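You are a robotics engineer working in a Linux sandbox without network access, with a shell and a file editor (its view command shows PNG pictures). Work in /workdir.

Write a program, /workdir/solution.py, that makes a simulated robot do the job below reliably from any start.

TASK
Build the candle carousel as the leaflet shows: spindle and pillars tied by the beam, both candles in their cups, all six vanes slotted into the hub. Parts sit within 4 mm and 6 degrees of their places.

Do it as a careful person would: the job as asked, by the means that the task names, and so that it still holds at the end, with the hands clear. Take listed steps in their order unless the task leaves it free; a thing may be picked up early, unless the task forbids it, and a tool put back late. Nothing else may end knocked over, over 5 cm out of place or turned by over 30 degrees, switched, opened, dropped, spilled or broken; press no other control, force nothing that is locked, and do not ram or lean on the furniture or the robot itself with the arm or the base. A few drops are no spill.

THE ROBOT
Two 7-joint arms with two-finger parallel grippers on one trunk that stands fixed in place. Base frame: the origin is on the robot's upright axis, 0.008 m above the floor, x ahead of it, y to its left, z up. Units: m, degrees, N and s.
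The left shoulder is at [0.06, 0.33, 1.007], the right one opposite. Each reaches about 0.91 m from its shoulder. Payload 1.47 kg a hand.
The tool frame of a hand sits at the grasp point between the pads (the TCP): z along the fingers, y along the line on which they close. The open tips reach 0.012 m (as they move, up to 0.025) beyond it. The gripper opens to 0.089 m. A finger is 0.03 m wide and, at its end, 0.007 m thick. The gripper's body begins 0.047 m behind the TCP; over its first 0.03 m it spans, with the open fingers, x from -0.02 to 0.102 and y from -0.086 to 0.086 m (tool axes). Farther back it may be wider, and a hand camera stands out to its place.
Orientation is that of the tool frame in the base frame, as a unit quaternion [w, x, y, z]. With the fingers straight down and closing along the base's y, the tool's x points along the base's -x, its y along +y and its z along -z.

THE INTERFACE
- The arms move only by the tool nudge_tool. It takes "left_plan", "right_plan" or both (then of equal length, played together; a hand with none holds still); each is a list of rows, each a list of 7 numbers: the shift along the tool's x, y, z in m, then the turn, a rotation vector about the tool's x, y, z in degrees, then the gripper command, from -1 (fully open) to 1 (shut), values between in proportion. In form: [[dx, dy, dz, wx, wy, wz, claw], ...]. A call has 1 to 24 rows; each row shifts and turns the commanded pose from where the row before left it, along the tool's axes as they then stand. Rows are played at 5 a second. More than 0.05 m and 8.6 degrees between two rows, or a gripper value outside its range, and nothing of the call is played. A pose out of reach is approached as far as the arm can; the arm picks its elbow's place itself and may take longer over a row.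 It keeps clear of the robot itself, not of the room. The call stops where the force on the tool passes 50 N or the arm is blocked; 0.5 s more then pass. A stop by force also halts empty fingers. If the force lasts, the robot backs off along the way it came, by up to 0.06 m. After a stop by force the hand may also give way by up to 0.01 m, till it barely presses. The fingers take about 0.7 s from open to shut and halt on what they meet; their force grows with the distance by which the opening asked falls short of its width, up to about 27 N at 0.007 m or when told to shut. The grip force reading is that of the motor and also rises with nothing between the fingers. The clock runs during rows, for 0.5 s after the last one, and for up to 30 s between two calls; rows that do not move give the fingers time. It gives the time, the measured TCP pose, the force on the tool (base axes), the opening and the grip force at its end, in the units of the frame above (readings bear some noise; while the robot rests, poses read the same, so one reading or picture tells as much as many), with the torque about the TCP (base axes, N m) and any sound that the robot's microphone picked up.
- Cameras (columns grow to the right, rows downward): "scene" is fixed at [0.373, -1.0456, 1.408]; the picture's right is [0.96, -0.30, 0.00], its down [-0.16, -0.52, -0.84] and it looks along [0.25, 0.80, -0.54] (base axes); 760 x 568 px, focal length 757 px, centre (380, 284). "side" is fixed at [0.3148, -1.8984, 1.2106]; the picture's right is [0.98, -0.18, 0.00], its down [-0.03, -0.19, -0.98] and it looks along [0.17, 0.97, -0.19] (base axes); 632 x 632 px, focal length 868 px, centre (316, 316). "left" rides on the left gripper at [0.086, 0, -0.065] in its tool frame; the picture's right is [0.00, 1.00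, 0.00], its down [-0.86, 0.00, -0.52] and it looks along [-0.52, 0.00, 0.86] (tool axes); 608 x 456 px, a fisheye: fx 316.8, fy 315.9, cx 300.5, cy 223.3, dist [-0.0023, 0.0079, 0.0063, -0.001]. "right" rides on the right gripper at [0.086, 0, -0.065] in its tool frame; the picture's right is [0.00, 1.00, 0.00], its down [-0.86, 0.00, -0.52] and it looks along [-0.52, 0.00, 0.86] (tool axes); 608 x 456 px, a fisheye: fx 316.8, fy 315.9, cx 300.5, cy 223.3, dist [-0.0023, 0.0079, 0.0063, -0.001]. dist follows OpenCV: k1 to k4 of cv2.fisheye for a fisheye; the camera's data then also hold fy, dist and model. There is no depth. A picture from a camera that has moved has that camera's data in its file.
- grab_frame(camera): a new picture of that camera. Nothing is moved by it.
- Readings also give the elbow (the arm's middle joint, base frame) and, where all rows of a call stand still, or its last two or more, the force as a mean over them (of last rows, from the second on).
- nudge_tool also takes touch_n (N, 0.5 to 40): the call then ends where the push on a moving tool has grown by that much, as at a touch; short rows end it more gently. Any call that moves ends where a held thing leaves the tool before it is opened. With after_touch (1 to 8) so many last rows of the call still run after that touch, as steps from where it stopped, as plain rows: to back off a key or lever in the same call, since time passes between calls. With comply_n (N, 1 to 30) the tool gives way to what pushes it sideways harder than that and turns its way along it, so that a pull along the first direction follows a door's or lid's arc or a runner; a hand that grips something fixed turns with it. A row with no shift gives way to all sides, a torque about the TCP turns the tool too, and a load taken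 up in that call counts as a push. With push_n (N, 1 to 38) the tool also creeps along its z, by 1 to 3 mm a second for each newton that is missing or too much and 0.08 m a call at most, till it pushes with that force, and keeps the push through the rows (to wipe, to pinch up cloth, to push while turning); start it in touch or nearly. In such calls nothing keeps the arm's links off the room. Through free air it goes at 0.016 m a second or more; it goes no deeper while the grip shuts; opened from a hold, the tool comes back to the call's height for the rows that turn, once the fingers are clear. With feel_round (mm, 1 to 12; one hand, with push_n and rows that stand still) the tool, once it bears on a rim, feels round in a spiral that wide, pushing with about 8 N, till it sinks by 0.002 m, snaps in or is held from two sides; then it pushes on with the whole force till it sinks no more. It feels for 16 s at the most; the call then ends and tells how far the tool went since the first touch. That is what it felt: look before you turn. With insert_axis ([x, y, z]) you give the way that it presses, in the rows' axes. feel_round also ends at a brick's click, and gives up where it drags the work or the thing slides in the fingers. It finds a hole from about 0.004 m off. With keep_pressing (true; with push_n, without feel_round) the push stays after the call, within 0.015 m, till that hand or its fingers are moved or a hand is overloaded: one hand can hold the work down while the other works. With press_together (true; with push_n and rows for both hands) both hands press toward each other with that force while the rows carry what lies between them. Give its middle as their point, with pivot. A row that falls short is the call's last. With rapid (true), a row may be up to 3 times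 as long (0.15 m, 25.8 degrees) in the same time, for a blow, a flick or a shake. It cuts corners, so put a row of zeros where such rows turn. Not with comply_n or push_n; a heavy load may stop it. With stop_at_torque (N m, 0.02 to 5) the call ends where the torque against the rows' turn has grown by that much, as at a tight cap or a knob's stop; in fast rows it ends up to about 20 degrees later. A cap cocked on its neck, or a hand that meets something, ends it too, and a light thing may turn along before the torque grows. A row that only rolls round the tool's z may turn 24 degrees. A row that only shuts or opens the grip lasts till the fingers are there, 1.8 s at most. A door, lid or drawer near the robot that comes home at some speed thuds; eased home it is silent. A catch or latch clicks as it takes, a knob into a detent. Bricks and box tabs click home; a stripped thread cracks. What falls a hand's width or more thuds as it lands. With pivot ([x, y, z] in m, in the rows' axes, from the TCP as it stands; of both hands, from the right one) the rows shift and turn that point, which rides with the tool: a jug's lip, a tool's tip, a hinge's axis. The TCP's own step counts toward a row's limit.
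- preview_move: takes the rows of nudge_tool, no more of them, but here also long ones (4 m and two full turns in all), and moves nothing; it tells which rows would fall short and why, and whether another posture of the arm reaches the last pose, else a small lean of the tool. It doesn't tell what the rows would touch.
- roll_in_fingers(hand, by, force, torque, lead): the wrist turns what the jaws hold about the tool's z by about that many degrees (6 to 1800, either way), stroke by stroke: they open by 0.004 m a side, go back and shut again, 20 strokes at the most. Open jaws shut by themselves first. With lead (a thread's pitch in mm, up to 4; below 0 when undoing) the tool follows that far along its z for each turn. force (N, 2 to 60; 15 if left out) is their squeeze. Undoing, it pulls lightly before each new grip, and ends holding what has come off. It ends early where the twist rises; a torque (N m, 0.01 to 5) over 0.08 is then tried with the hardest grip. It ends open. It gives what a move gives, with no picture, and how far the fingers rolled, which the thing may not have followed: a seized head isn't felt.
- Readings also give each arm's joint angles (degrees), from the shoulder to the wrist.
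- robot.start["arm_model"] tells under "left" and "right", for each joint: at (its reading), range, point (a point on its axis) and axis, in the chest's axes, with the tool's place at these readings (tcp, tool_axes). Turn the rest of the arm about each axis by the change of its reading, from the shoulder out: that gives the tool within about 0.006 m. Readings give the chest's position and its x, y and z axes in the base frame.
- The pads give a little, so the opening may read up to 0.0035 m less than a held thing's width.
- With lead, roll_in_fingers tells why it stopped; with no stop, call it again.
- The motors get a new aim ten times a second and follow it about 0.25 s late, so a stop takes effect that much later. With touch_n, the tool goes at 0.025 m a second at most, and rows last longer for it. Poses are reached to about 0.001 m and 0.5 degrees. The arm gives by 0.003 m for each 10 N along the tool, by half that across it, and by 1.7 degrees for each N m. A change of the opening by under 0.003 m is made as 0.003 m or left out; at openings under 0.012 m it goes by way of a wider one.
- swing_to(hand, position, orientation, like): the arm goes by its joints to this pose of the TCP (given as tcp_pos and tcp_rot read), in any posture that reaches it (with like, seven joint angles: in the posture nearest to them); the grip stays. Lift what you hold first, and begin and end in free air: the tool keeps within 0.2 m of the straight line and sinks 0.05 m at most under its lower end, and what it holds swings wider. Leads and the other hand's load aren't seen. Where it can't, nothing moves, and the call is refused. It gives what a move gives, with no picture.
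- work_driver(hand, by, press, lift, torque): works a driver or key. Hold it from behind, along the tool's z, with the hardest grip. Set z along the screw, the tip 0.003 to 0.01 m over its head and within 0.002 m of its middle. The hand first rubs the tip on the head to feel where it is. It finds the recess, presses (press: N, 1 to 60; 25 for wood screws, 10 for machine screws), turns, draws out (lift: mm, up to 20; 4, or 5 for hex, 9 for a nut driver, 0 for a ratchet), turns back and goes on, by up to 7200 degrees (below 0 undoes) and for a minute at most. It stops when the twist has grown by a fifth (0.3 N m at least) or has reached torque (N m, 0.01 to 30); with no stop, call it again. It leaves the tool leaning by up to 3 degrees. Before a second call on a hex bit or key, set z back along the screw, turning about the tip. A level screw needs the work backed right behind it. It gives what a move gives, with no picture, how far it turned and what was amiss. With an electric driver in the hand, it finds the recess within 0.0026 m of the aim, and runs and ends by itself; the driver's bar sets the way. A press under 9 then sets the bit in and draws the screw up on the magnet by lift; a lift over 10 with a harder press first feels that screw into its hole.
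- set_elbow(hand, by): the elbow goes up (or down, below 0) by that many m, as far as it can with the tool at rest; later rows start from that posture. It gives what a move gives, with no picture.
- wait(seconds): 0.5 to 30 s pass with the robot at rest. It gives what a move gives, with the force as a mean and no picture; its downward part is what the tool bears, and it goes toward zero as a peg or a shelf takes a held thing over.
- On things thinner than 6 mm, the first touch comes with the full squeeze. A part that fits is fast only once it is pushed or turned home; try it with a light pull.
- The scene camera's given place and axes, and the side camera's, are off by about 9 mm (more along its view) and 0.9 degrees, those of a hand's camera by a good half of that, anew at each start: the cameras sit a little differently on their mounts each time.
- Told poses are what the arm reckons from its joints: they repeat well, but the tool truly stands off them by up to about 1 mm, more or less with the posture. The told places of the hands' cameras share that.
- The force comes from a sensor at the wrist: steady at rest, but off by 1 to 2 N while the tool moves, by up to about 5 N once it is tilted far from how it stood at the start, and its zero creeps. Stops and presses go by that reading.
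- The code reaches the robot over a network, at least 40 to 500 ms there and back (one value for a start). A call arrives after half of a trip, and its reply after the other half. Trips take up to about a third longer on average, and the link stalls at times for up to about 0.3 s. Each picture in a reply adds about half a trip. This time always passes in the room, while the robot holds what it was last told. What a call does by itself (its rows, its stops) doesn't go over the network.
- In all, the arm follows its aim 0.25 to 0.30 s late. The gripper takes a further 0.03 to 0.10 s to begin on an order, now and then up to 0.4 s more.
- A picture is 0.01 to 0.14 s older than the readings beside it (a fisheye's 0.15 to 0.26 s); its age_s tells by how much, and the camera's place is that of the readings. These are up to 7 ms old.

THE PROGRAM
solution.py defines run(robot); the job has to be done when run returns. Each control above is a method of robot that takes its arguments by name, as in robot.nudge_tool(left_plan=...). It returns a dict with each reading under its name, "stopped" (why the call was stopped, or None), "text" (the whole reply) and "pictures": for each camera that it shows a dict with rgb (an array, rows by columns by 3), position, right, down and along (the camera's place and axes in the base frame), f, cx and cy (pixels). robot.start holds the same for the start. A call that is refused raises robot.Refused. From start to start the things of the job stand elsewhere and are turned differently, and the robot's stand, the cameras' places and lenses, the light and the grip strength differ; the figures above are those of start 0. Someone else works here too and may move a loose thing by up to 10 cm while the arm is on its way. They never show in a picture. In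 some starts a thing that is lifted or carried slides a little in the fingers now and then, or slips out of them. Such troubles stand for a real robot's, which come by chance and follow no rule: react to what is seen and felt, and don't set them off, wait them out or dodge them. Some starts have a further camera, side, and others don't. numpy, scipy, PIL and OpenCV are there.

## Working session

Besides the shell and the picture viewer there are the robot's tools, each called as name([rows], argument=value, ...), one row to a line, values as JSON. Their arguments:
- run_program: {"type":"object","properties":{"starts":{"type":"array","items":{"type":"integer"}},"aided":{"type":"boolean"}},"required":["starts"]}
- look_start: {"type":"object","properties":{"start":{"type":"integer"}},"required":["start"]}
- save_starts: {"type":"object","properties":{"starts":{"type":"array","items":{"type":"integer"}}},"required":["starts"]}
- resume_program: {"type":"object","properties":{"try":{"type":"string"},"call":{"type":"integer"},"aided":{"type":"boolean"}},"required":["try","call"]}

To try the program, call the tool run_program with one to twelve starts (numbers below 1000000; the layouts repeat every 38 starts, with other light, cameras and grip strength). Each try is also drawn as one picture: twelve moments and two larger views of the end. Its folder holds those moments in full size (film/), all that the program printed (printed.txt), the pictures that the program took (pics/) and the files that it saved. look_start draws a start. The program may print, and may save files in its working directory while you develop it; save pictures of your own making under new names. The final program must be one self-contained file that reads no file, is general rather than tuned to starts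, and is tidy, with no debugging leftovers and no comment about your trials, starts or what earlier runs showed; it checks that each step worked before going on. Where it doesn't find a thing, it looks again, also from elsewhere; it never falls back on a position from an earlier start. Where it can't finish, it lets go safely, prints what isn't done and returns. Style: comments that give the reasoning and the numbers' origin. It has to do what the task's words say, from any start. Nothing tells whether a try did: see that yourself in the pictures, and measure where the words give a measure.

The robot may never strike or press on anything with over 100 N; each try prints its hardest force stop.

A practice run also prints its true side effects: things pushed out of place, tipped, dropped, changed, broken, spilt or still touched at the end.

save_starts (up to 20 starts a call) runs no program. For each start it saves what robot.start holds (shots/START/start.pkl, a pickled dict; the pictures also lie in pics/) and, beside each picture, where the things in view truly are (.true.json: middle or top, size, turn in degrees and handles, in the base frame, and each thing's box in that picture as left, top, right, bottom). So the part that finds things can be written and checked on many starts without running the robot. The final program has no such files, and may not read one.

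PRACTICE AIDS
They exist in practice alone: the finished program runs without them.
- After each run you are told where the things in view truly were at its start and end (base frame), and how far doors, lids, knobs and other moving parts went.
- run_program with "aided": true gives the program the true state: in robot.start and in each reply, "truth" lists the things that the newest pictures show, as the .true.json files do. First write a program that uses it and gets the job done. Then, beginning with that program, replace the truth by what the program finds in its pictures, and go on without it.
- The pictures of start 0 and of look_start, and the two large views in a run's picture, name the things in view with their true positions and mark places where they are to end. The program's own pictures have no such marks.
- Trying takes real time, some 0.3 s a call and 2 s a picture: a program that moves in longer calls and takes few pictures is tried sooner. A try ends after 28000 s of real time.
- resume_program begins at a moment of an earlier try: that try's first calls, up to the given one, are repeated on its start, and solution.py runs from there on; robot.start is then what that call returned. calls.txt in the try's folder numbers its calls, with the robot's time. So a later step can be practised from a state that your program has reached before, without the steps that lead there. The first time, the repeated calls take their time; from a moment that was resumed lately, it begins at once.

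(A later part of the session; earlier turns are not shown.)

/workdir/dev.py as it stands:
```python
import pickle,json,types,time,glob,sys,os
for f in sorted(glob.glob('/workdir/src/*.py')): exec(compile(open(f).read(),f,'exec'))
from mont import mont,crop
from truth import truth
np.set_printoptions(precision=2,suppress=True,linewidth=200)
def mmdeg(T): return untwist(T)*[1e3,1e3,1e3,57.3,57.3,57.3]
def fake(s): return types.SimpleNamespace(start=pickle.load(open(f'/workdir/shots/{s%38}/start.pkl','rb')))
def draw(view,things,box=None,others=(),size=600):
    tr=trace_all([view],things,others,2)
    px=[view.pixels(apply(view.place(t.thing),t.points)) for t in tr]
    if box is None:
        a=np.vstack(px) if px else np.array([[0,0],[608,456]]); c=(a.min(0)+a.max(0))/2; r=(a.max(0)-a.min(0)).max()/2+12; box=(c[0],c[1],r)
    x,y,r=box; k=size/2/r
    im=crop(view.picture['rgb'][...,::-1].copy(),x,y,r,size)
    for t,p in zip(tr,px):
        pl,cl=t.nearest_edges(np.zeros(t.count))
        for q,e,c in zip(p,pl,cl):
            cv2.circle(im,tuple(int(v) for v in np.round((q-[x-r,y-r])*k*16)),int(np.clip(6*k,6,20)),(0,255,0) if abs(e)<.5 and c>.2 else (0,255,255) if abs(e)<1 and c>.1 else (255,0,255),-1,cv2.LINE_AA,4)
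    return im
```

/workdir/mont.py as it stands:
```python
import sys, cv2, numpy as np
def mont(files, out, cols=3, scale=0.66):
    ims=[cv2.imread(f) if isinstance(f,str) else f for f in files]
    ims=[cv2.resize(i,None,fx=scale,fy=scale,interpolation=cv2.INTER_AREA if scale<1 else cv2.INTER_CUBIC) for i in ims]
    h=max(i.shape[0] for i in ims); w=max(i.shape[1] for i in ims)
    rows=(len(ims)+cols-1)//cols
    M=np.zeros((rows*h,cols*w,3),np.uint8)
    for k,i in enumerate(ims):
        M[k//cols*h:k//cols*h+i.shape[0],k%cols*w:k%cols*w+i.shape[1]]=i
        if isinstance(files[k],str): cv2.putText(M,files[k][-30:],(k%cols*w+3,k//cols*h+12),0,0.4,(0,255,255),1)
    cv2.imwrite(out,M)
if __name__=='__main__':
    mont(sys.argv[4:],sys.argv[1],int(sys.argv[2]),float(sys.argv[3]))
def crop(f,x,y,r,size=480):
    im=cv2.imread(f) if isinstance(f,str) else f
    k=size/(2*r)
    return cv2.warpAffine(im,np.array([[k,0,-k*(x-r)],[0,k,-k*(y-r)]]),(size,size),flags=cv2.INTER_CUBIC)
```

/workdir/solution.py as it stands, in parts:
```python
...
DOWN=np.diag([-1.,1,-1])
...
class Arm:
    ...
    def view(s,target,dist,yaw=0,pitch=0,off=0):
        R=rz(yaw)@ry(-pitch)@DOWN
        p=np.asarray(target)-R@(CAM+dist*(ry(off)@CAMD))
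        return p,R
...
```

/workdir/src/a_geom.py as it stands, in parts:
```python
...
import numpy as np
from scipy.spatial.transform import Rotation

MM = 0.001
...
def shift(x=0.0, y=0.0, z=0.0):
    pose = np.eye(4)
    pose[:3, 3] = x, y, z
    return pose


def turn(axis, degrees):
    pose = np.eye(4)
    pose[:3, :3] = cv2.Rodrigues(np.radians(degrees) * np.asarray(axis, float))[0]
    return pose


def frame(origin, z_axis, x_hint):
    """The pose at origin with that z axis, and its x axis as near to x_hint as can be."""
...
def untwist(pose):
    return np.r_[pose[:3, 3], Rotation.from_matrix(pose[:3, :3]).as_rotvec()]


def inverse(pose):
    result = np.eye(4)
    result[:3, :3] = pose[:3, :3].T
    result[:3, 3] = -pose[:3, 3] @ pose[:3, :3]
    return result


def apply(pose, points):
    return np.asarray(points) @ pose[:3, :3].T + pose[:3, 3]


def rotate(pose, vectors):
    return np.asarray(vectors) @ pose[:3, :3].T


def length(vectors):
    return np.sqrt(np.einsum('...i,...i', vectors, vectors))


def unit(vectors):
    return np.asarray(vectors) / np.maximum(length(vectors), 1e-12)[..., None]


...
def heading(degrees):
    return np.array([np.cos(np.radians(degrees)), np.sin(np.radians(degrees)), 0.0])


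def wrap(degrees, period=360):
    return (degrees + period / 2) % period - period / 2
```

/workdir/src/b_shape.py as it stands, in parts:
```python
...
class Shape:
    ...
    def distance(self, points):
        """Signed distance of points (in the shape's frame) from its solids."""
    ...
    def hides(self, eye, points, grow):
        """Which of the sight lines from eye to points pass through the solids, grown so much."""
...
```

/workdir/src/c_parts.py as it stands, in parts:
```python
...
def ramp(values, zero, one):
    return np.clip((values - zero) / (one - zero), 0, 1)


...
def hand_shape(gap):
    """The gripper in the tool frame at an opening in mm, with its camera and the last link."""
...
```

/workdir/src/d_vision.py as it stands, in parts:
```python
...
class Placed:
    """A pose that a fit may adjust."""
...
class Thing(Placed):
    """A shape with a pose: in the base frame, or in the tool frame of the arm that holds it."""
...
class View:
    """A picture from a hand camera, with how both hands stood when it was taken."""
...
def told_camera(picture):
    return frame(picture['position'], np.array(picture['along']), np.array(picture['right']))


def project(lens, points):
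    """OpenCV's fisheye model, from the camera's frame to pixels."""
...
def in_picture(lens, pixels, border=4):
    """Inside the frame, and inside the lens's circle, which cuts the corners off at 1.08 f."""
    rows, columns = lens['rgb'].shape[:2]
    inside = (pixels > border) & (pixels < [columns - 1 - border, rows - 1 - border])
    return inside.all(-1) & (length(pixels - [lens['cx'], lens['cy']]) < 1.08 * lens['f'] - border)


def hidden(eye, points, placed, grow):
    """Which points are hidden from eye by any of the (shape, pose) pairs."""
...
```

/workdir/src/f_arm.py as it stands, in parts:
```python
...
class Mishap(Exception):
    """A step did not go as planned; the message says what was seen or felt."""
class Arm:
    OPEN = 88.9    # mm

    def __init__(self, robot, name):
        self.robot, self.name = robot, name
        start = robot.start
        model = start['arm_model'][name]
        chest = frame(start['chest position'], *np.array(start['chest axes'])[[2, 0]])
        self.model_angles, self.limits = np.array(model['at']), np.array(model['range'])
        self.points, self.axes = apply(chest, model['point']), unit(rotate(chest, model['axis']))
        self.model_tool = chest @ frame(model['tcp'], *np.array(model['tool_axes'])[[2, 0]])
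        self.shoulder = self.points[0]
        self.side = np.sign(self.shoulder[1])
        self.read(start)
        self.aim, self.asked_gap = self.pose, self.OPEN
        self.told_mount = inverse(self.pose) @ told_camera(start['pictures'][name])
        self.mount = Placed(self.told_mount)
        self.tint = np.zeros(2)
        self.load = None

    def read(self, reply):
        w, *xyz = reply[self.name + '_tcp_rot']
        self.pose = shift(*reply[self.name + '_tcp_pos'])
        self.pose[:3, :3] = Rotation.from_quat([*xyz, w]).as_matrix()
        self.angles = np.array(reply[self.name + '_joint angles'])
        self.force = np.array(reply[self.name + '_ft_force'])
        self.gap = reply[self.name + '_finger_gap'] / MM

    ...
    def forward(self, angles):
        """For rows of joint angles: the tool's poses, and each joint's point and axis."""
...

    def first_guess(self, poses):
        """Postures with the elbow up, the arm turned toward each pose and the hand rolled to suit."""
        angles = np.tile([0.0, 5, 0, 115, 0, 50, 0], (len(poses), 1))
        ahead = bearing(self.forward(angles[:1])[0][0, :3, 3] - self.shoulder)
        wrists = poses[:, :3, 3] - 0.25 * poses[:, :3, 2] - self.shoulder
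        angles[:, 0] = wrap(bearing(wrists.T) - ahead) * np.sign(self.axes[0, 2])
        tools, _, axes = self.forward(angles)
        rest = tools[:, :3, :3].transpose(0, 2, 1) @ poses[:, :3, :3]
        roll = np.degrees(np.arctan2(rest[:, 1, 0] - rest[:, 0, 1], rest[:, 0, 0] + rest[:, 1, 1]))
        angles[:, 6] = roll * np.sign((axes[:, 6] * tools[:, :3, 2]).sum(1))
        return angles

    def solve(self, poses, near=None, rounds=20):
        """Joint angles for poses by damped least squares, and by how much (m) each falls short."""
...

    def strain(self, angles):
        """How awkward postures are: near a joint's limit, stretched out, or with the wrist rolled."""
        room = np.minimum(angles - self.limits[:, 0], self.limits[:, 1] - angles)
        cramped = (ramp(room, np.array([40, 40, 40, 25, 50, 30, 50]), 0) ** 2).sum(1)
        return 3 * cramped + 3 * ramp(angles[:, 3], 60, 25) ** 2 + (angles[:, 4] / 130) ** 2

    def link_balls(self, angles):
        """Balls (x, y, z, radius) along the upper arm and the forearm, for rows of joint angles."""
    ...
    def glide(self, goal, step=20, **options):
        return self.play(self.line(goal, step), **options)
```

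```bash
cd /workdir && python - <<'E'
s=open('src/f_arm.py').read()
a=s.index("    def first_guess"); b=s.index("    def strain")
s=s[:a]+'''    def solve(self, poses, near, rounds=16):
        """Joint angles for poses by damped least squares, and by how much (m) each falls short."""
        angles = np.broadcast_to(near, (len(poses), 7))
        lever = 0.2    # m that a radian counts for
        for left in range(rounds, 0, -1):
            tools, points, axes = self.forward(angles)
            turned = Rotation.from_matrix(poses[:, :3, :3] @ tools[:, :3, :3].transpose(0, 2, 1))
            miss = np.c_[poses[:, :3, 3] - tools[:, :3, 3], lever * turned.as_rotvec()]
            moves = np.concatenate([np.cross(axes, tools[:, None, :3, 3] - points), lever * axes], 2)
            # What freedom is left keeps the elbow up.
            ease = -np.radians(angles) * [0, 0, 0.2 * (left > 3), 0, 0, 0, 0]
            wanted = miss - np.einsum('nj,njk->nk', ease, moves)
            normal = moves.transpose(0, 2, 1) @ moves + 1e-4 * np.eye(6)
            step = np.degrees(ease + (moves @ np.linalg.solve(normal, wanted[..., None]))[..., 0])
            step /= np.maximum(np.abs(step).max(1, keepdims=True) / 25, 1)
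            angles = np.clip(angles + step, self.limits[:, 0] + 4, self.limits[:, 1] - 4)
        return angles, length(miss)

    def first_guess(self, poses, bend):
        """Postures near poses, with the elbow up and the wrist bent one way (1) or the other (-1)."""
        angles = np.tile([0.0, 5, 0, 115, 0, 50 * bend, 0], (len(poses), 1))
        wrists = poses[:, :3, 3] - self.WRIST * poses[:, :3, 2]

        def swivel(joint, now, wanted):
            axis = axes[:, joint]
            now, wanted = np.cross(axis, now), np.cross(axis, wanted)
            sine, cosine = (np.cross(now, wanted) * axis).sum(1), (now * wanted).sum(1)
            angles[:, joint] = wrap(angles[:, joint] + np.degrees(np.arctan2(sine, cosine)))

        _, points, axes = self.forward(angles)
        swivel(0, points[:, 4] - self.shoulder, wrists - self.shoulder)
        bends = np.linspace(178, 25, 20)
        spans = length(self.forward(np.outer(bends, np.eye(7)[3]))[1][:, 4] - self.shoulder)
        angles[:, 3] = np.interp(length(wrists - self.shoulder) - 0.04 * bend, spans, bends)
        _, points, axes = self.forward(angles)
        swivel(1, points[:, 4] - self.shoulder, wrists - self.shoulder)
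        for joint, column in ((4, 2), (5, 2), (6, 0)):
            tools, _, axes = self.forward(angles)
            swivel(joint, tools[:, :3, column], poses[:, :3, column])
        return angles

    def postures(self, poses):
        """The easiest posture for each pose and its strain, which is infinite out of reach."""
        guesses = np.vstack([self.first_guess(poses, bend) for bend in (1, -1)])
        angles, short = self.solve(np.vstack([poses, poses]), guesses)
        strain = np.where(short < 0.5 * MM, self.strain(angles), np.inf)
        best = strain.reshape(2, -1).argmin(0) * len(poses) + np.arange(len(poses))
        return angles[best], strain[best]

'''+s[b:]
s=s.replace("    OPEN = 88.9    # mm\n","    OPEN = 88.9      # mm\n    WRIST = 0.247    # m from the TCP back to the sixth joint\n")
s=s.replace("+ (angles[:, 4] / 130) ** 2","+ (angles[:, 4] / 160) ** 2 + (angles[:, 2] / 70) ** 2")
open('src/f_arm.py','w').write(s)
E
cat > src/g_cell.py <<'E'


# ======================================================================================
# The work cell: keeping clear of things, getting about, and choosing where to look from
# ======================================================================================

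def carry(poses, points):
    """Points of the tool frame in the base frame, for each of the tool's poses."""
    return points @ poses[:, :3, :3].transpose(0, 2, 1) + poses[:, None, :3, 3]


class Cell:
    def __init__(self, robot):
        self.robot = robot
        self.arms = [Arm(robot, 'left'), Arm(robot, 'right')]
        self.things = []
        self.table = None

    def other(self, arm):
        return self.arms[arm is self.arms[0]]

    def standing(self):
        return [thing for thing in self.things if not thing.holder]

    # ---- keeping clear ----

    def clearances(self, arm, poses, angles, gap, load=None, skip=(), rivals=()):
        """For each pose, the hand's distance from the table, from each thing and from each of
        the other arm's postures in rivals. load is a thing with its pose in the tool frame."""
        balls = hand_shape(round(gap)).balls.copy()
        # The fingertips' shape is known best; what lies farther back gets a wider berth.
        balls[:, 3] += 5 * MM * ramp(balls[:, 2], -10 * MM, -70 * MM)
        if load:
            held = load.shape.balls
            balls = np.vstack([balls, np.c_[apply(load.pose, held[:, :3]), held[:, 3]]])
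        links = arm.link_balls(angles)
        centres = np.concatenate([carry(poses, balls[:, :3]), links[:, 4:, :3]], 1)
        radii = np.r_[balls[:, 3], links[0, 4:, 3]]

        def from_shape(shape, pose):
            local = apply(inverse(pose), centres.reshape(-1, 3)).reshape(centres.shape)
            room = np.full(centres.shape[:2], FAR)
            near = length(np.maximum(np.abs(local - shape.middle) - shape.extent, 0)) - radii < FAR
            room[near] = shape.distance(local[near]) - np.broadcast_to(radii, near.shape)[near]
            return room.min(1)

        # The arms' own feet and their pedestal end 0.14 m ahead of the shoulders.
        result = [(centres[..., 2] - radii).min(1) - self.table,
                  (centres[..., 0] - radii)[:, :len(balls)].min(1) - arm.shoulder[0] - 0.08]
        result += [from_shape(thing.shape, thing.pose) for thing in self.standing() if thing not in skip]
        other = self.other(arm)
        for posture in rivals:
            hand, tool = hand_shape(round(other.gap)), other.forward(posture[None])[0][0]
            big = np.vstack([other.link_balls(posture[None])[0],
                             np.c_[apply(tool, hand.balls[-3:, :3]), hand.balls[-3:, 3]]])
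            room = (cdist(centres.reshape(-1, 3), big[:, :3]) - big[:, 3]).min(1)
            room = (room.reshape(centres.shape[:2]) - radii).min(1)
            if other.load:
                room = np.minimum(room, from_shape(other.load.shape, tool @ other.load.pose))
            result.append(np.minimum(room, from_shape(hand, tool)) - 20 * MM)
        return np.minimum(np.column_stack(result), FAR)

    def crowding(self, *arguments, **options):
        """A cost for passing close to things; infinite where the hand would touch one."""
        room = self.clearances(*arguments, **options)
        return np.where(room.min(1) < -1 * MM, np.inf, (ramp(room, 20 * MM, 0) ** 2).sum(1))

    # ---- getting about ----

    def routes(self, arm, goal, angles):
        """Lists of postures from the arm's own to angles: straight, then in ever wider arches."""
        yield [arm.angles, angles]
        ends, postures = np.array([arm.pose, goal]), np.array([arm.angles, angles])
        heights = ends[:, 2, 3]
        for rise, draw_in in ((0.03, 0), (0.08, 0), (0.15, 0), (0.06, 0.2), (0.22, 0.1), (0.3, 0.25)):
            raised = ends.copy()
            raised[:, :3, 3] += draw_in * (arm.shoulder + 0.25 * X - ends[:, :3, 3])
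            raised[:, 2, 3] = max(min(heights.max() + rise, self.table + 0.48), heights.max())
            first, second = arm.solve(raised, postures)[0]
            yield [arm.angles, first, angles]
            yield [arm.angles, second, angles]
            yield [arm.angles, first, second, angles]
            if rise > 0.1:
                yield [arm.angles, first, self.perch(arm)[1], second, angles]

    def route(self, arm, goal, angles):
        """The first route that keeps 25 mm from things, or as much as its ends do; failing that
        the roomiest that touches nothing; or None."""
        best, best_share = None, 0.3
        for route in self.routes(arm, goal, angles):
            path = np.vstack([np.linspace(a, b, 2 + int(np.abs(b - a) @ JOINT_SWEEP / 25))
                              for a, b in zip(route, route[1:])])
            room = self.clearances(arm, arm.forward(path)[0], path, arm.gap, arm.load,
                                   rivals=[self.other(arm).angles])
            wanted = np.minimum(room[[0, -1]].min(0) - 3 * MM, 25 * MM)
            share = (1 + (room.min(0) - wanted) / np.maximum(wanted, 2 * MM)).min()
            if share > best_share:
                best, best_share = route, share
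            if share >= 1:
                break
        return best

    def travel(self, arm, goal, angles=None):
        """Take the tool to goal through free air, the other arm making way if it must."""
        if angles is None:
            angles = arm.postures(goal[None])[0][0]
        route = self.route(arm, goal, angles)
        if route is None:
            other = self.other(arm)
            way_out = self.route(other, *self.perch(other))
            if way_out is not None:
                other.follow(way_out, self.perch(other)[0])
                route = self.route(arm, goal, angles)
        if route is None:
            raise Mishap(f'the {arm.name} hand found no free way')
        arm.follow(route, goal)

    def perch(self, arm):
        """A pose high on the arm's own side, out of the other's way, and its posture."""
        pose = shift(*arm.shoulder + [0.33, 0.06 * arm.side, 0.14]) @ turn(Y, -20) @ DOWN
        return pose, arm.postures(pose[None])[0][0]

    # ---- looking ----

    def look(self, *arms):
        """A view from each of arms, which stand still."""
        pictures = {arm: self.robot.grab_frame(camera=arm.name)['pictures'][arm.name] for arm in arms}
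        for arm, picture in pictures.items():
            # A picture's data tell the hand's turn to one more decimal than the readings.
            arm.pose = told_camera(picture) @ inverse(arm.told_mount)
        stances = {arm: Placed(arm.pose) for arm in self.arms}
        hands = [Thing(hand_shape(round(arm.gap, 1)), np.eye(4), arm) for arm in self.arms]
        return [View(picture, arm, stances, hands, arm.tint) for arm, picture in pictures.items()]

    def vantage(self, arm, points, dislike, covers=(), rivals=(), distances=(0.16, 0.2, 0.25, 0.32)):
        """The best pose to see points from, its posture and its cost. dislike rates the
        directions from the points to the camera; covers are (shape, pose) that may hide them."""
        middle = points.mean(0)
        directions = np.array([np.cos(rise) * heading(azimuth) + np.sin(rise) * Z
                               for rise in np.radians([5, 17, 30, 45, 60, 75])
                               for azimuth in range(0, 360, 15 if rise < 1 else 30)])
        eyes = np.vstack([middle + distance * directions for distance in distances]
                         + [(arm.pose @ arm.mount.pose)[:3, 3]])
        costs = dislike(unit(eyes - middle)) + 10 * length(eyes - middle)
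        costs[length(eyes - arm.shoulder) > 0.85] = np.inf
        for i in np.flatnonzero(np.isfinite(costs)):
            costs[i] += 8 * hidden(eyes[i], points, covers, 2 * MM).mean()
        holds = np.array([turn(Z, roll) @ turn(X, -tilt) @ inverse(arm.mount.pose)
                          for roll in range(0, 360, 45) for tilt in (0, 18)])
        poses = np.vstack([frame(eye, middle - eye, np.cross(middle - eye, Z)) @ holds
                           for eye in eyes[:-1]] + [arm.pose[None]])
        # Staying put saves a move, which is worth a slightly poorer view.
        costs = np.r_[np.repeat(costs[:-1], len(holds)), costs[-1] - 0.7]
        local = carry(np.linalg.inv(poses), points).reshape(-1, 3)
        lens = self.robot.start['pictures'][arm.name]
        lost = ~in_picture(lens, project(lens, apply(inverse(arm.mount.pose), local)), 20)
        lost |= hand_shape(round(arm.gap)).hides(arm.mount.pose[:3, 3], local, 2 * MM)
        costs += 8 * lost.reshape(len(poses), -1).mean(1)
        best = None, None, np.inf
        order = np.argsort(costs)
        for batch in np.array_split(order, len(order) // 250):
            if costs[batch[0]] + 0.3 >= best[2]:
                break
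            angles, strain = arm.postures(poses[batch])
            total = costs[batch] + strain + np.abs(angles - arm.angles).max(1) / 300
            hopeful = total < best[2]
            if hopeful.any():
                total[hopeful] += 2 * self.crowding(arm, poses[batch][hopeful], angles[hopeful],
                                                    arm.gap, rivals=rivals)
                if total.min() < best[2]:
                    best = poses[batch][total.argmin()], angles[total.argmin()], total.min()
        return best


FAR = 50 * MM                                         # clearances beyond this are all alike
JOINT_SWEEP = np.array([10, 10, 8, 8, 4, 5, 2.5])    # mm that the hand sweeps for a degree of each joint
E
cat >> src/f_arm.py <<'E'

    def follow(self, route, goal):
        """Go through the postures of route, the last of which puts the tool at goal."""
        for posture in route[1:]:
            pose = goal if posture is route[-1] else self.forward(posture[None])[0][0]
            x, y, z, w = Rotation.from_matrix(pose[:3, :3]).as_quat().tolist()
            reply = self.robot.swing_to(hand=self.name, position=pose[:3, 3].tolist(),
                                        orientation=[w, x, y, z], like=posture.tolist())
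            self.read(reply)
            self.aim = self.pose
            if reply['stopped']:
                raise Mishap(reply['stopped'])
E
sed -i 's/^from scipy.spatial.transform/from scipy.spatial.distance import cdist\nfrom scipy.spatial.transform/' src/a_geom.py
OMP_NUM_THREADS=1 python -c "
from dev import *
L=pickle.load(open('runs/006_start3/log.pkl','rb'))
C=Cell(fake(3));A={a.name:a for a in C.arms}
for i in (0,3,7,14,17,18,19,21,25,32):
    l=L[i];a=A[l['hand']];a.read(l['rep']);q,m=a.postures(a.pose[None]);print(i,a.angles.round(),q[0].round(),m)
C=Cell(fake(3));C.table=.732;C.things=[Thing(BASE,shift(.56,.04,.732))]
for a in C.arms:
    t=time.time();p,q,c=C.vantage(a,np.array([heading(k)*.09+[.56,.04,.75] for k in range(0,360,60)]),lambda d:(d[:,2]-.7)**2*10);print(time.time()-t,p,q,c)
    t=time.time();print(C.route(a,p,q),time.time()-t,C.perch(a)[1])
"
```

```text
0 [ 16.  20.  29. 113. -38.  40.  70.] [ 44.  18.  -0. 114. -24.  36.  61.] [0.02]
3 [  41.   12.    4.  139. -137.   31.  155.] [ 56.  30.   2. 146.  41. -52.  -5.] [0.07]
7 [  30.    5.    6.  149. -154.   30.  166.] [ 44.  26.   1. 159.  24. -60.   2.] [0.07]
14 [ 100.  -83.  -89.  152.   57.   13. -143.] [   4.    4.    0.  150.  105.   88. -154.] [1.47]
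17 [  1. -29.  -0. 168.   7.  -4.  -7.] [  0. -29.   4. 167.  21.  -3. -17.] [0.6]
18 [  6. -13.  -5. 163.   6. -15.  -6.] [-21. -13.  11. 161. -33. -16.  26.] [0.2]
19 [  38.   19.  -31.  148.  114.  103. -161.] [   7.   17.   -0.  147.  109.   95. -164.] [2.3]
21 [  38.   19.  -31.  148.  114.  103. -161.] [   7.   17.   -0.  147.  109.   95. -164.] [2.3]
25 [-12.  14.  38. 159.  38. -41. -18.] [ 21.  11.   3. 160.  28. -37.  -6.] [0.13]
32 [-23.  18.  16. 118.  84.   2. -93.] [ -9.  18.   1. 118.  88.   5. -94.] [0.3]
0.4474053382873535 [[-0.94 -0.26  0.23  0.55]
 [-0.25  0.97  0.06  0.04]
 [-0.24 -0.   -0.97  0.82]
 [ 0.    0.    0.    1.  ]] [  33.82   23.96   -0.25  113.44  -18.19   34.6  -117.09] 1.7863076355182608
[array([  71.5,  -27.9,  -41.2,  121.3,  -18.2,   80.9, -143.3]), array([  33.82,   23.96,   -0.25,  113.44,  -18.19,   34.6 , -117.09])] 0.006386756896972656 [-13.56 -42.05   0.16 129.29   4.87  73.33 -14.04]
0.33777546882629395 [[-0.94  0.26  0.23  0.55]
 [ 0.25  0.97 -0.06  0.04]
 [-0.24 -0.   -0.97  0.82]
 [ 0.    0.    0.    1.  ]] [  40.61   32.31   -0.2   100.29  -17.49   40.8  -111.92] 1.8871563413163828
[array([ 112.6,  -50.1,  -79.3,  106.8,  -49.1,   87.2, -137.7]), array([  38.3 ,    3.24,    0.41,  102.35,  -12.22,   66.61, -122.2 ]), array([  40.61,   32.31,   -0.2 ,  100.29,  -17.49,   40.8 , -111.92])] 0.1737346649169922 [-13.58 -42.03   0.16 129.27   4.87  73.32 -14.03]
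```

```bash
cd /workdir && df -h . | tail -1; ls runs/006_start3 runs/006_start3/pics | head -20; head -12 runs/006_start3/calls.txt; du -sh runs/006_start3
cat > tap.py <<'E'


# ---- dev only ----
import pickle as _pk, time as _time, traceback as _tb
_run = run
_logf = None
def log(*a):
    global _logf
    if _logf is None: _logf = open('log.txt', 'w')
    print(f'[{_Tap.n} {_Tap.t:.0f}s]', *a, file=_logf, flush=True)
def mmdeg(T): return untwist(T)*[1e3,1e3,1e3,57.3,57.3,57.3]
class _Tap:
    n = 0; t = 0
    def __init__(s, r):
        s._r = r; s.start = r.start; s.Refused = r.Refused; s._f = open('tape.pkl', 'wb'); _pk.dump(r.start, s._f); s.truth = r.start.get('truth')
    def __getattr__(s, name):
        def call(**k):
            _Tap.n += 1
            try: rep = getattr(s._r, name)(**k)
            except s.Refused as e:
                _pk.dump((name, k, str(e)), s._f); s._f.flush(); log('REFUSED', name, e); raise
            c = dict(rep); c['pictures'] = {n: {a: b for a, b in p.items() if a != 'rgb'} for n, p in rep.get('pictures', {}).items()}
            _pk.dump((name, k, c), s._f); s._f.flush(); _Tap.t = rep.get('t', _Tap.t); s.truth = rep.get('truth'); s.last = rep
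            return rep
        return call
def run(robot):
    np.set_printoptions(precision=2, suppress=True, linewidth=200)
    t0 = _time.time()
    try: _run(_Tap(robot))
    except Exception: log(_tb.format_exc()); print(_tb.format_exc()[-400:])
    log('END real', round(_time.time() - t0), 'cpu', round(_time.process_time()))
E
cat > ex5.py <<'E'

def run(robot):
    C=Cell(robot)
    C.table=0.95
    T={}
    def upd():
        for t in robot.truth: T[t['name']]=t
    upd()
    def go(a,p,q=None):
        q0=a.angles; t0=_Tap.t
        if q is None: q=a.postures(p[None])[0][0]
        try: C.travel(a,p,q)
        except Exception as e: log('fail',e)
        log(a.name,'dt',round(_Tap.t-t0,1),'dq',(a.angles-q0).round(),'off',(a.angles-q).round(),mmdeg(inverse(p)@a.pose))
    for a in C.arms:
        p=a.pose.copy(); p[2,3]=1.11; a.glide(p,40); go(a,*C.perch(a))
    a=C.arms[0]
    r=robot.preview_move(left_plan=[[0,0,.05,0,0,0,-1],[.6,0,0,0,0,0,-1]]); log({k:v for k,v in r.items() if k!='truth'})
    r=robot.preview_move(left_plan=[[0,0,.05,0,0,0,-1],[.1,0,0,0,0,0,-1]]); log({k:v for k,v in r.items() if k!='truth'})
    for a in C.arms:
        for y in (0.45,0.12):
            go(a,shift(.55,a.side*y,1.09)@turn(Y,-40)@DOWN); C.look(a); upd()
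        b=T['carousel base']; C.table=b['foot_top_z'][0]
        base=Thing(BASE,shift(*b['centre'][:2],C.table))
        for dy,yaw in ((0,-60),(0.03,40)):
            R=turn(Z,yaw*a.side)@turn(Y,-15 if yaw<0 else 0)@DOWN
            R=turn(Y,-25)@R
            cam=R@a.mount.pose
            p=shift(*(base.pose[:3,3]+[0,0,.03]-cam[:3,3]-.3*rotate(cam@turn(X,10),Z)))@R
            go(a,p); C.look(a)
        go(a,*C.perch(a))
E
cat > build.sh <<'E'
#!/bin/sh
cd /workdir; cat src/*.py "$@" > solution.py
E
chmod +x build.sh; ./build.sh ex5.py tap.py
```

```text
/dev/vda        252G  1.8G   80G   3% /
runs/006_start3:
calls.txt
film
film.png
log.pkl
pics
printed.txt
solution.py

runs/006_start3/pics:
000_left.json
000_left.png
000_right.json
000_right.png
000_scene.json
000_scene.png
000_side.json
000_side.png
006_right.json
006_right.png
1 3.5 s swing_to
2 7.0 s swing_to
3 10.1 s nudge_tool
4 10.9 s nudge_tool
5 11.1 s grab_frame
6 14.0 s nudge_tool
7 14.9 s nudge_tool
8 15.1 s grab_frame
9 19.6 s nudge_tool
10 20.5 s nudge_tool
11 20.6 s grab_frame
12 24.1 s nudge_tool
52M	runs/006_start3
```

run_program(starts=[2,8], aided=true)

```text
start 2: the program ran to its end; ended at 35 s after 24 calls; force stops 0; side effects: none; picture: runs/007_start2/film.png
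truly, at the start (base frame, m): carousel base middle [0.631, 0.048, 0.768], turned -2.0 degrees; carousel spindle middle [0.587, 0.525, 0.849], turned -73.0 degrees; carousel pillar middle [0.702, 0.339, 0.842], turned 9.0 degrees; carousel candle middle [0.716, 0.25, 0.79], turned 9.0 degrees; carousel pillar middle [0.709, 0.294, 0.842], turned 9.0 degrees; carousel candle middle [0.723, 0.205, 0.79], turned 9.0 degrees; carousel beam middle [0.563, 0.27, 0.756], turned -21.0 degrees; carousel hub middle [0.509, -0.127, 0.76], turned 28.0 degrees; carousel vane middle [0.679, -0.131, 0.767], turned 179.0 degrees; carousel vane middle [0.678, -0.177, 0.767], turned 179.0 degrees; carousel vane middle [0.678, -0.223, 0.767], turned 179.0 degrees; carousel vane middle [0.817, -0.287, 0.756], turned -82.0 degrees; carousel vane middle [0.677, -0.315, 0.767], turned 179.0 degrees; carousel vane middle [0.555, -0.418, 0.756], turned -49.0 degrees
truly, at the end (base frame, m): carousel base middle [0.631, 0.048, 0.768], turned -2.0 degrees; carousel spindle middle [0.587, 0.525, 0.849], turned -73.0 degrees; carousel pillar middle [0.702, 0.339, 0.842], turned 9.0 degrees; carousel candle middle [0.716, 0.25, 0.79], turned 9.0 degrees; carousel pillar middle [0.709, 0.294, 0.842], turned 9.0 degrees; carousel candle middle [0.723, 0.205, 0.79], turned 9.0 degrees; carousel beam middle [0.563, 0.27, 0.756], turned -21.0 degrees; carousel hub middle [0.509, -0.127, 0.76], turned 28.0 degrees; carousel vane middle [0.679, -0.131, 0.767], turned 179.0 degrees; carousel vane middle [0.678, -0.177, 0.767], turned 179.0 degrees; carousel vane middle [0.678, -0.223, 0.767], turned 179.0 degrees; carousel vane middle [0.817, -0.287, 0.756], turned -82.0 degrees; carousel vane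 middle [0.677, -0.315, 0.767], turned 179.0 degrees; carousel vane middle [0.555, -0.418, 0.756], turned -49.0 degrees

start 8: the program ran to its end; ended at 38 s after 24 calls; force stops 0; side effects: none; picture: runs/007_start8/film.png
truly, at the start (base frame, m): carousel base middle [0.552, 0.049, 0.758], turned -160.0 degrees; carousel spindle middle [0.723, 0.435, 0.827], turned -34.0 degrees; carousel pillar middle [0.629, 0.363, 0.832], turned -7.0 degrees; carousel candle middle [0.618, 0.274, 0.78], turned -7.0 degrees; carousel pillar middle [0.624, 0.319, 0.832], turned -7.0 degrees; carousel candle middle [0.613, 0.229, 0.78], turned -7.0 degrees; carousel beam middle [0.398, 0.307, 0.746], turned -86.0 degrees; carousel hub middle [0.487, -0.225, 0.75], turned -167.0 degrees; carousel vane middle [0.576, -0.121, 0.758], turned -173.0 degrees; carousel vane middle [0.582, -0.167, 0.758], turned -173.0 degrees; carousel vane middle [0.587, -0.213, 0.758], turned -173.0 degrees; carousel vane middle [0.593, -0.258, 0.758], turned -173.0 degrees; carousel vane middle [0.479, -0.321, 0.746], turned -31.0 degrees; carousel vane middle [0.506, -0.456, 0.746], turned -154.0 degrees; carousel parts block middle [0.627, 0.348, 0.751], turned -97.0 degrees; vane rail middle [0.647, -0.229, 0.752], turned -173.0 degrees
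truly, at the end (base frame, m): carousel base middle [0.552, 0.049, 0.758], turned -160.0 degrees; carousel spindle middle [0.723, 0.435, 0.827], turned -34.0 degrees; carousel pillar middle [0.629, 0.363, 0.832], turned -7.0 degrees; carousel candle middle [0.618, 0.274, 0.78], turned -7.0 degrees; carousel pillar middle [0.624, 0.319, 0.832], turned -7.0 degrees; carousel candle middle [0.613, 0.229, 0.78], turned -7.0 degrees; carousel beam middle [0.398, 0.307, 0.746], turned -86.0 degrees; carousel hub middle [0.487, -0.225, 0.75], turned -167.0 degrees; carousel vane middle [0.576, -0.121, 0.758], turned -173.0 degrees; carousel vane middle [0.582, -0.167, 0.758], turned -173.0 degrees; carousel vane middle [0.587, -0.213, 0.758], turned -173.0 degrees; carousel vane middle [0.593, -0.258, 0.758], turned -173.0 degrees; carousel vane middle [0.479, -0.321, 0.746], turned -31.0 degrees; carousel vane middle [0.506, -0.456, 0.746], turned -154.0 degrees
```

```bash
cd /workdir; cat runs/007_start2/log.txt; grep -v "'text'" runs/007_start8/log.txt; python mont.py v/a.png 4 0.75 runs/007_start2/pics/0[0-9][1-9]_*.png runs/007_start2/pics/0[1-9]0_*.png
```

```text
[2 5s] left dt 3.7 dq [  25.  -28.    5.   21.    6.  -13. -150.] off [ 1. -0. -0.  0. -0. -0.  0.] [-0.67 -0.1   0.08 -0.23  0.04 -0.04]
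[4 10s] right dt 3.8 dq [   6.  -52.   25.   46.    1.  -15. -150.] off [ 1. -0. -0.  0. -0. -0.  0.] [-0.06  0.   -0.13  0.09  0.28  0.13]
[5 10s] {'stopped': None, 'text': 'left hand would fall short: row 2 (row 2: the arm is stretched; short by 0.272 m and 0.0 degrees; no clear posture reaches the last pose from here)', 'left hand would fall short': 'row 2 (row 2: the arm is stretched; short by 0.272 m and 0.0 degrees; no clear posture reaches the last pose from here)', 'pictures': {}}
[6 10s] {'stopped': None, 'text': 'every row is in reach', 'every row is in reach': '', 'pictures': {}}
[7 12s] left dt 1.8 dq [ -5.  22.   2.   4.  17. -43. -18.] off [-0.  0. -0. -0. -0.  0.  0.] [-0.26 -0.1   0.31 -0.04 -0.38  0.11]
[9 14s] left dt 2.6 dq [ 44.   7.  -0.  -8. -52.   5.  79.] off [-2.  0.  2. -0.  1. -0. -0.] [ 0.09  0.6   0.21 -0.07 -0.12 -0.15]
[11 17s] left dt 2.4 dq [  6.   7.  -5.  13.  16. -22. -70.] off [ 4.  0. -4. -0. -2. -0.  1.] [ 0.2   0.24  0.44  0.03 -0.05 -0.01]
[13 20s] left dt 3.1 dq [ -2.   9.   6. -20.  -7.  26. 108.] off [-2. -0.  2.  0. -0. -0. -0.] [-0.3  -0.4   0.13 -0.17 -0.    0.21]
[15 23s] left dt 2.9 dq [-43. -46.  -2.  11.  26.  35. -99.] off [ 1. -0. -0.  0. -0. -0.  1.] [-0.63  0.1  -0.02  0.04  0.15 -0.23]
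[16 24s] right dt 1.6 dq [ -4.  22.   2.   4.  17. -43. -18.] off [-0.  0. -0. -0. -0.  0. -0.] [ 0.08  0.3   0.06  0.19 -0.23 -0.18]
[18 27s] right dt 2.9 dq [ 44.   7.  -0.  -8. -53.   5.  80.] off [-2.  0.  2. -0.  1. -0. -0.] [ 0.01 -0.1   0.14 -0.04 -0.12  0.11]
[20 29s] right dt 1.9 dq [  7.  18.   2.   0.   3. -18. -50.] off [-3.  0.  3. -0. -0.  0.  0.] [ 0.09 -0.4   0.04  0.12 -0.09  0.03]
[22 32s] right dt 2.9 dq [  6.  10.  -3. -23.   4.  27.  97.] off [-0.  0.  0. -0. -0.  0. -0.] [ 0.41 -0.49 -0.67 -0.02 -0.03  0.03]
[24 35s] right dt 3.1 dq [ -53.  -57.   -0.   26.   27.   28. -108.] off [ 1. -0. -0.  0. -0. -0.  0.] [-0.33 -0.3  -0.55 -0.09  0.17 -0.13]
[24 35s] END real 36 cpu 1
[2 5s] left dt 3.5 dq [-106.   -5.   58.   24.   35.  -22.  129.] off [ 1. -0. -0.  0. -1. -0.  1.] [-0.57  0.02  0.11  0.11  0.04  0.02]
[4 10s] right dt 3.6 dq [-79. -28.  35.  23.  13. -13. 134.] off [ 1. -0. -0. -0. -0.  0.  0.] [-0.37 -0.18 -0.45  0.13  0.04 -0.09]
[7 12s] left dt 2.3 dq [ -5.  22.   2.   4.  17. -43. -18.] off [-0.  0.  0. -0. -0.  0.  0.] [-0.41 -0.2   0.96  0.04 -0.38 -0.11]
[9 15s] left dt 2.9 dq [ 45.   7.  -1.  -8. -53.   5.  79.] off [-1.  0.  1. -0.  1.  0. -0.] [-0.18  0.4  -0.41  0.07 -0.12  0.15]
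[11 17s] left dt 2.4 dq [  6.  -5.  -2.  26.   6. -23. -57.] off [-1.  0.  0.  0.  0. -0. -1.] [-0.04  0.14  0.58 -0.01  0.27  0.25]
[13 21s] left dt 3.4 dq [ -0.  10.   6. -20.   1.  26. 102.] off [-5. -0.  5.  0.  1. -0. -1.] [-0.41 -0.12  0.15  0.12  0.01 -0.  ]
[15 24s] left dt 3.4 dq [ -46.  -35.   -5.   -2.   28.   35. -107.] off [ 1. -0. -1.  0. -0. -0.  0.] [-0.76 -0.18  0.04  0.    0.15  0.  ]
[16 26s] right dt 1.9 dq [ -4.  22.   1.   4.  17. -43. -18.] off [ 0.  0. -0. -0.  0.  0. -0.] [ 0.21  0.4  -0.09  0.   -0.12 -0.  ]
[18 29s] right dt 2.9 dq [ 45.   7.  -1.  -8. -53.   6.  80.] off [-2.  0.  2. -0.  0.  0. -0.] [-0.41 -0.1   0.18 -0.25 -0.12  0.03]
[20 31s] right dt 2.1 dq [ 10.   8.   4.  12.  -5. -18. -37.] off [-6. -0.  6. -0.  2.  0. -2.] [ 0.36 -0.51 -0.37  0.21 -0.17 -0.06]
[22 34s] right dt 3.2 dq [  0.  10.   4. -20.   8.  26.  93.] off [-9.  0.  9. -0. -1.  0.  1.] [-0.68 -0.14  0.33  0.02  0.08  0.02]
[24 38s] right dt 3.6 dq [ -51.  -47.   -9.   12.   32.   30. -118.] off [ 1.  0. -1. -0. -0.  0.  0.] [-0.41  0.42 -0.04  0.23  0.04  0.04]
[24 38s] END real 37 cpu 1
```

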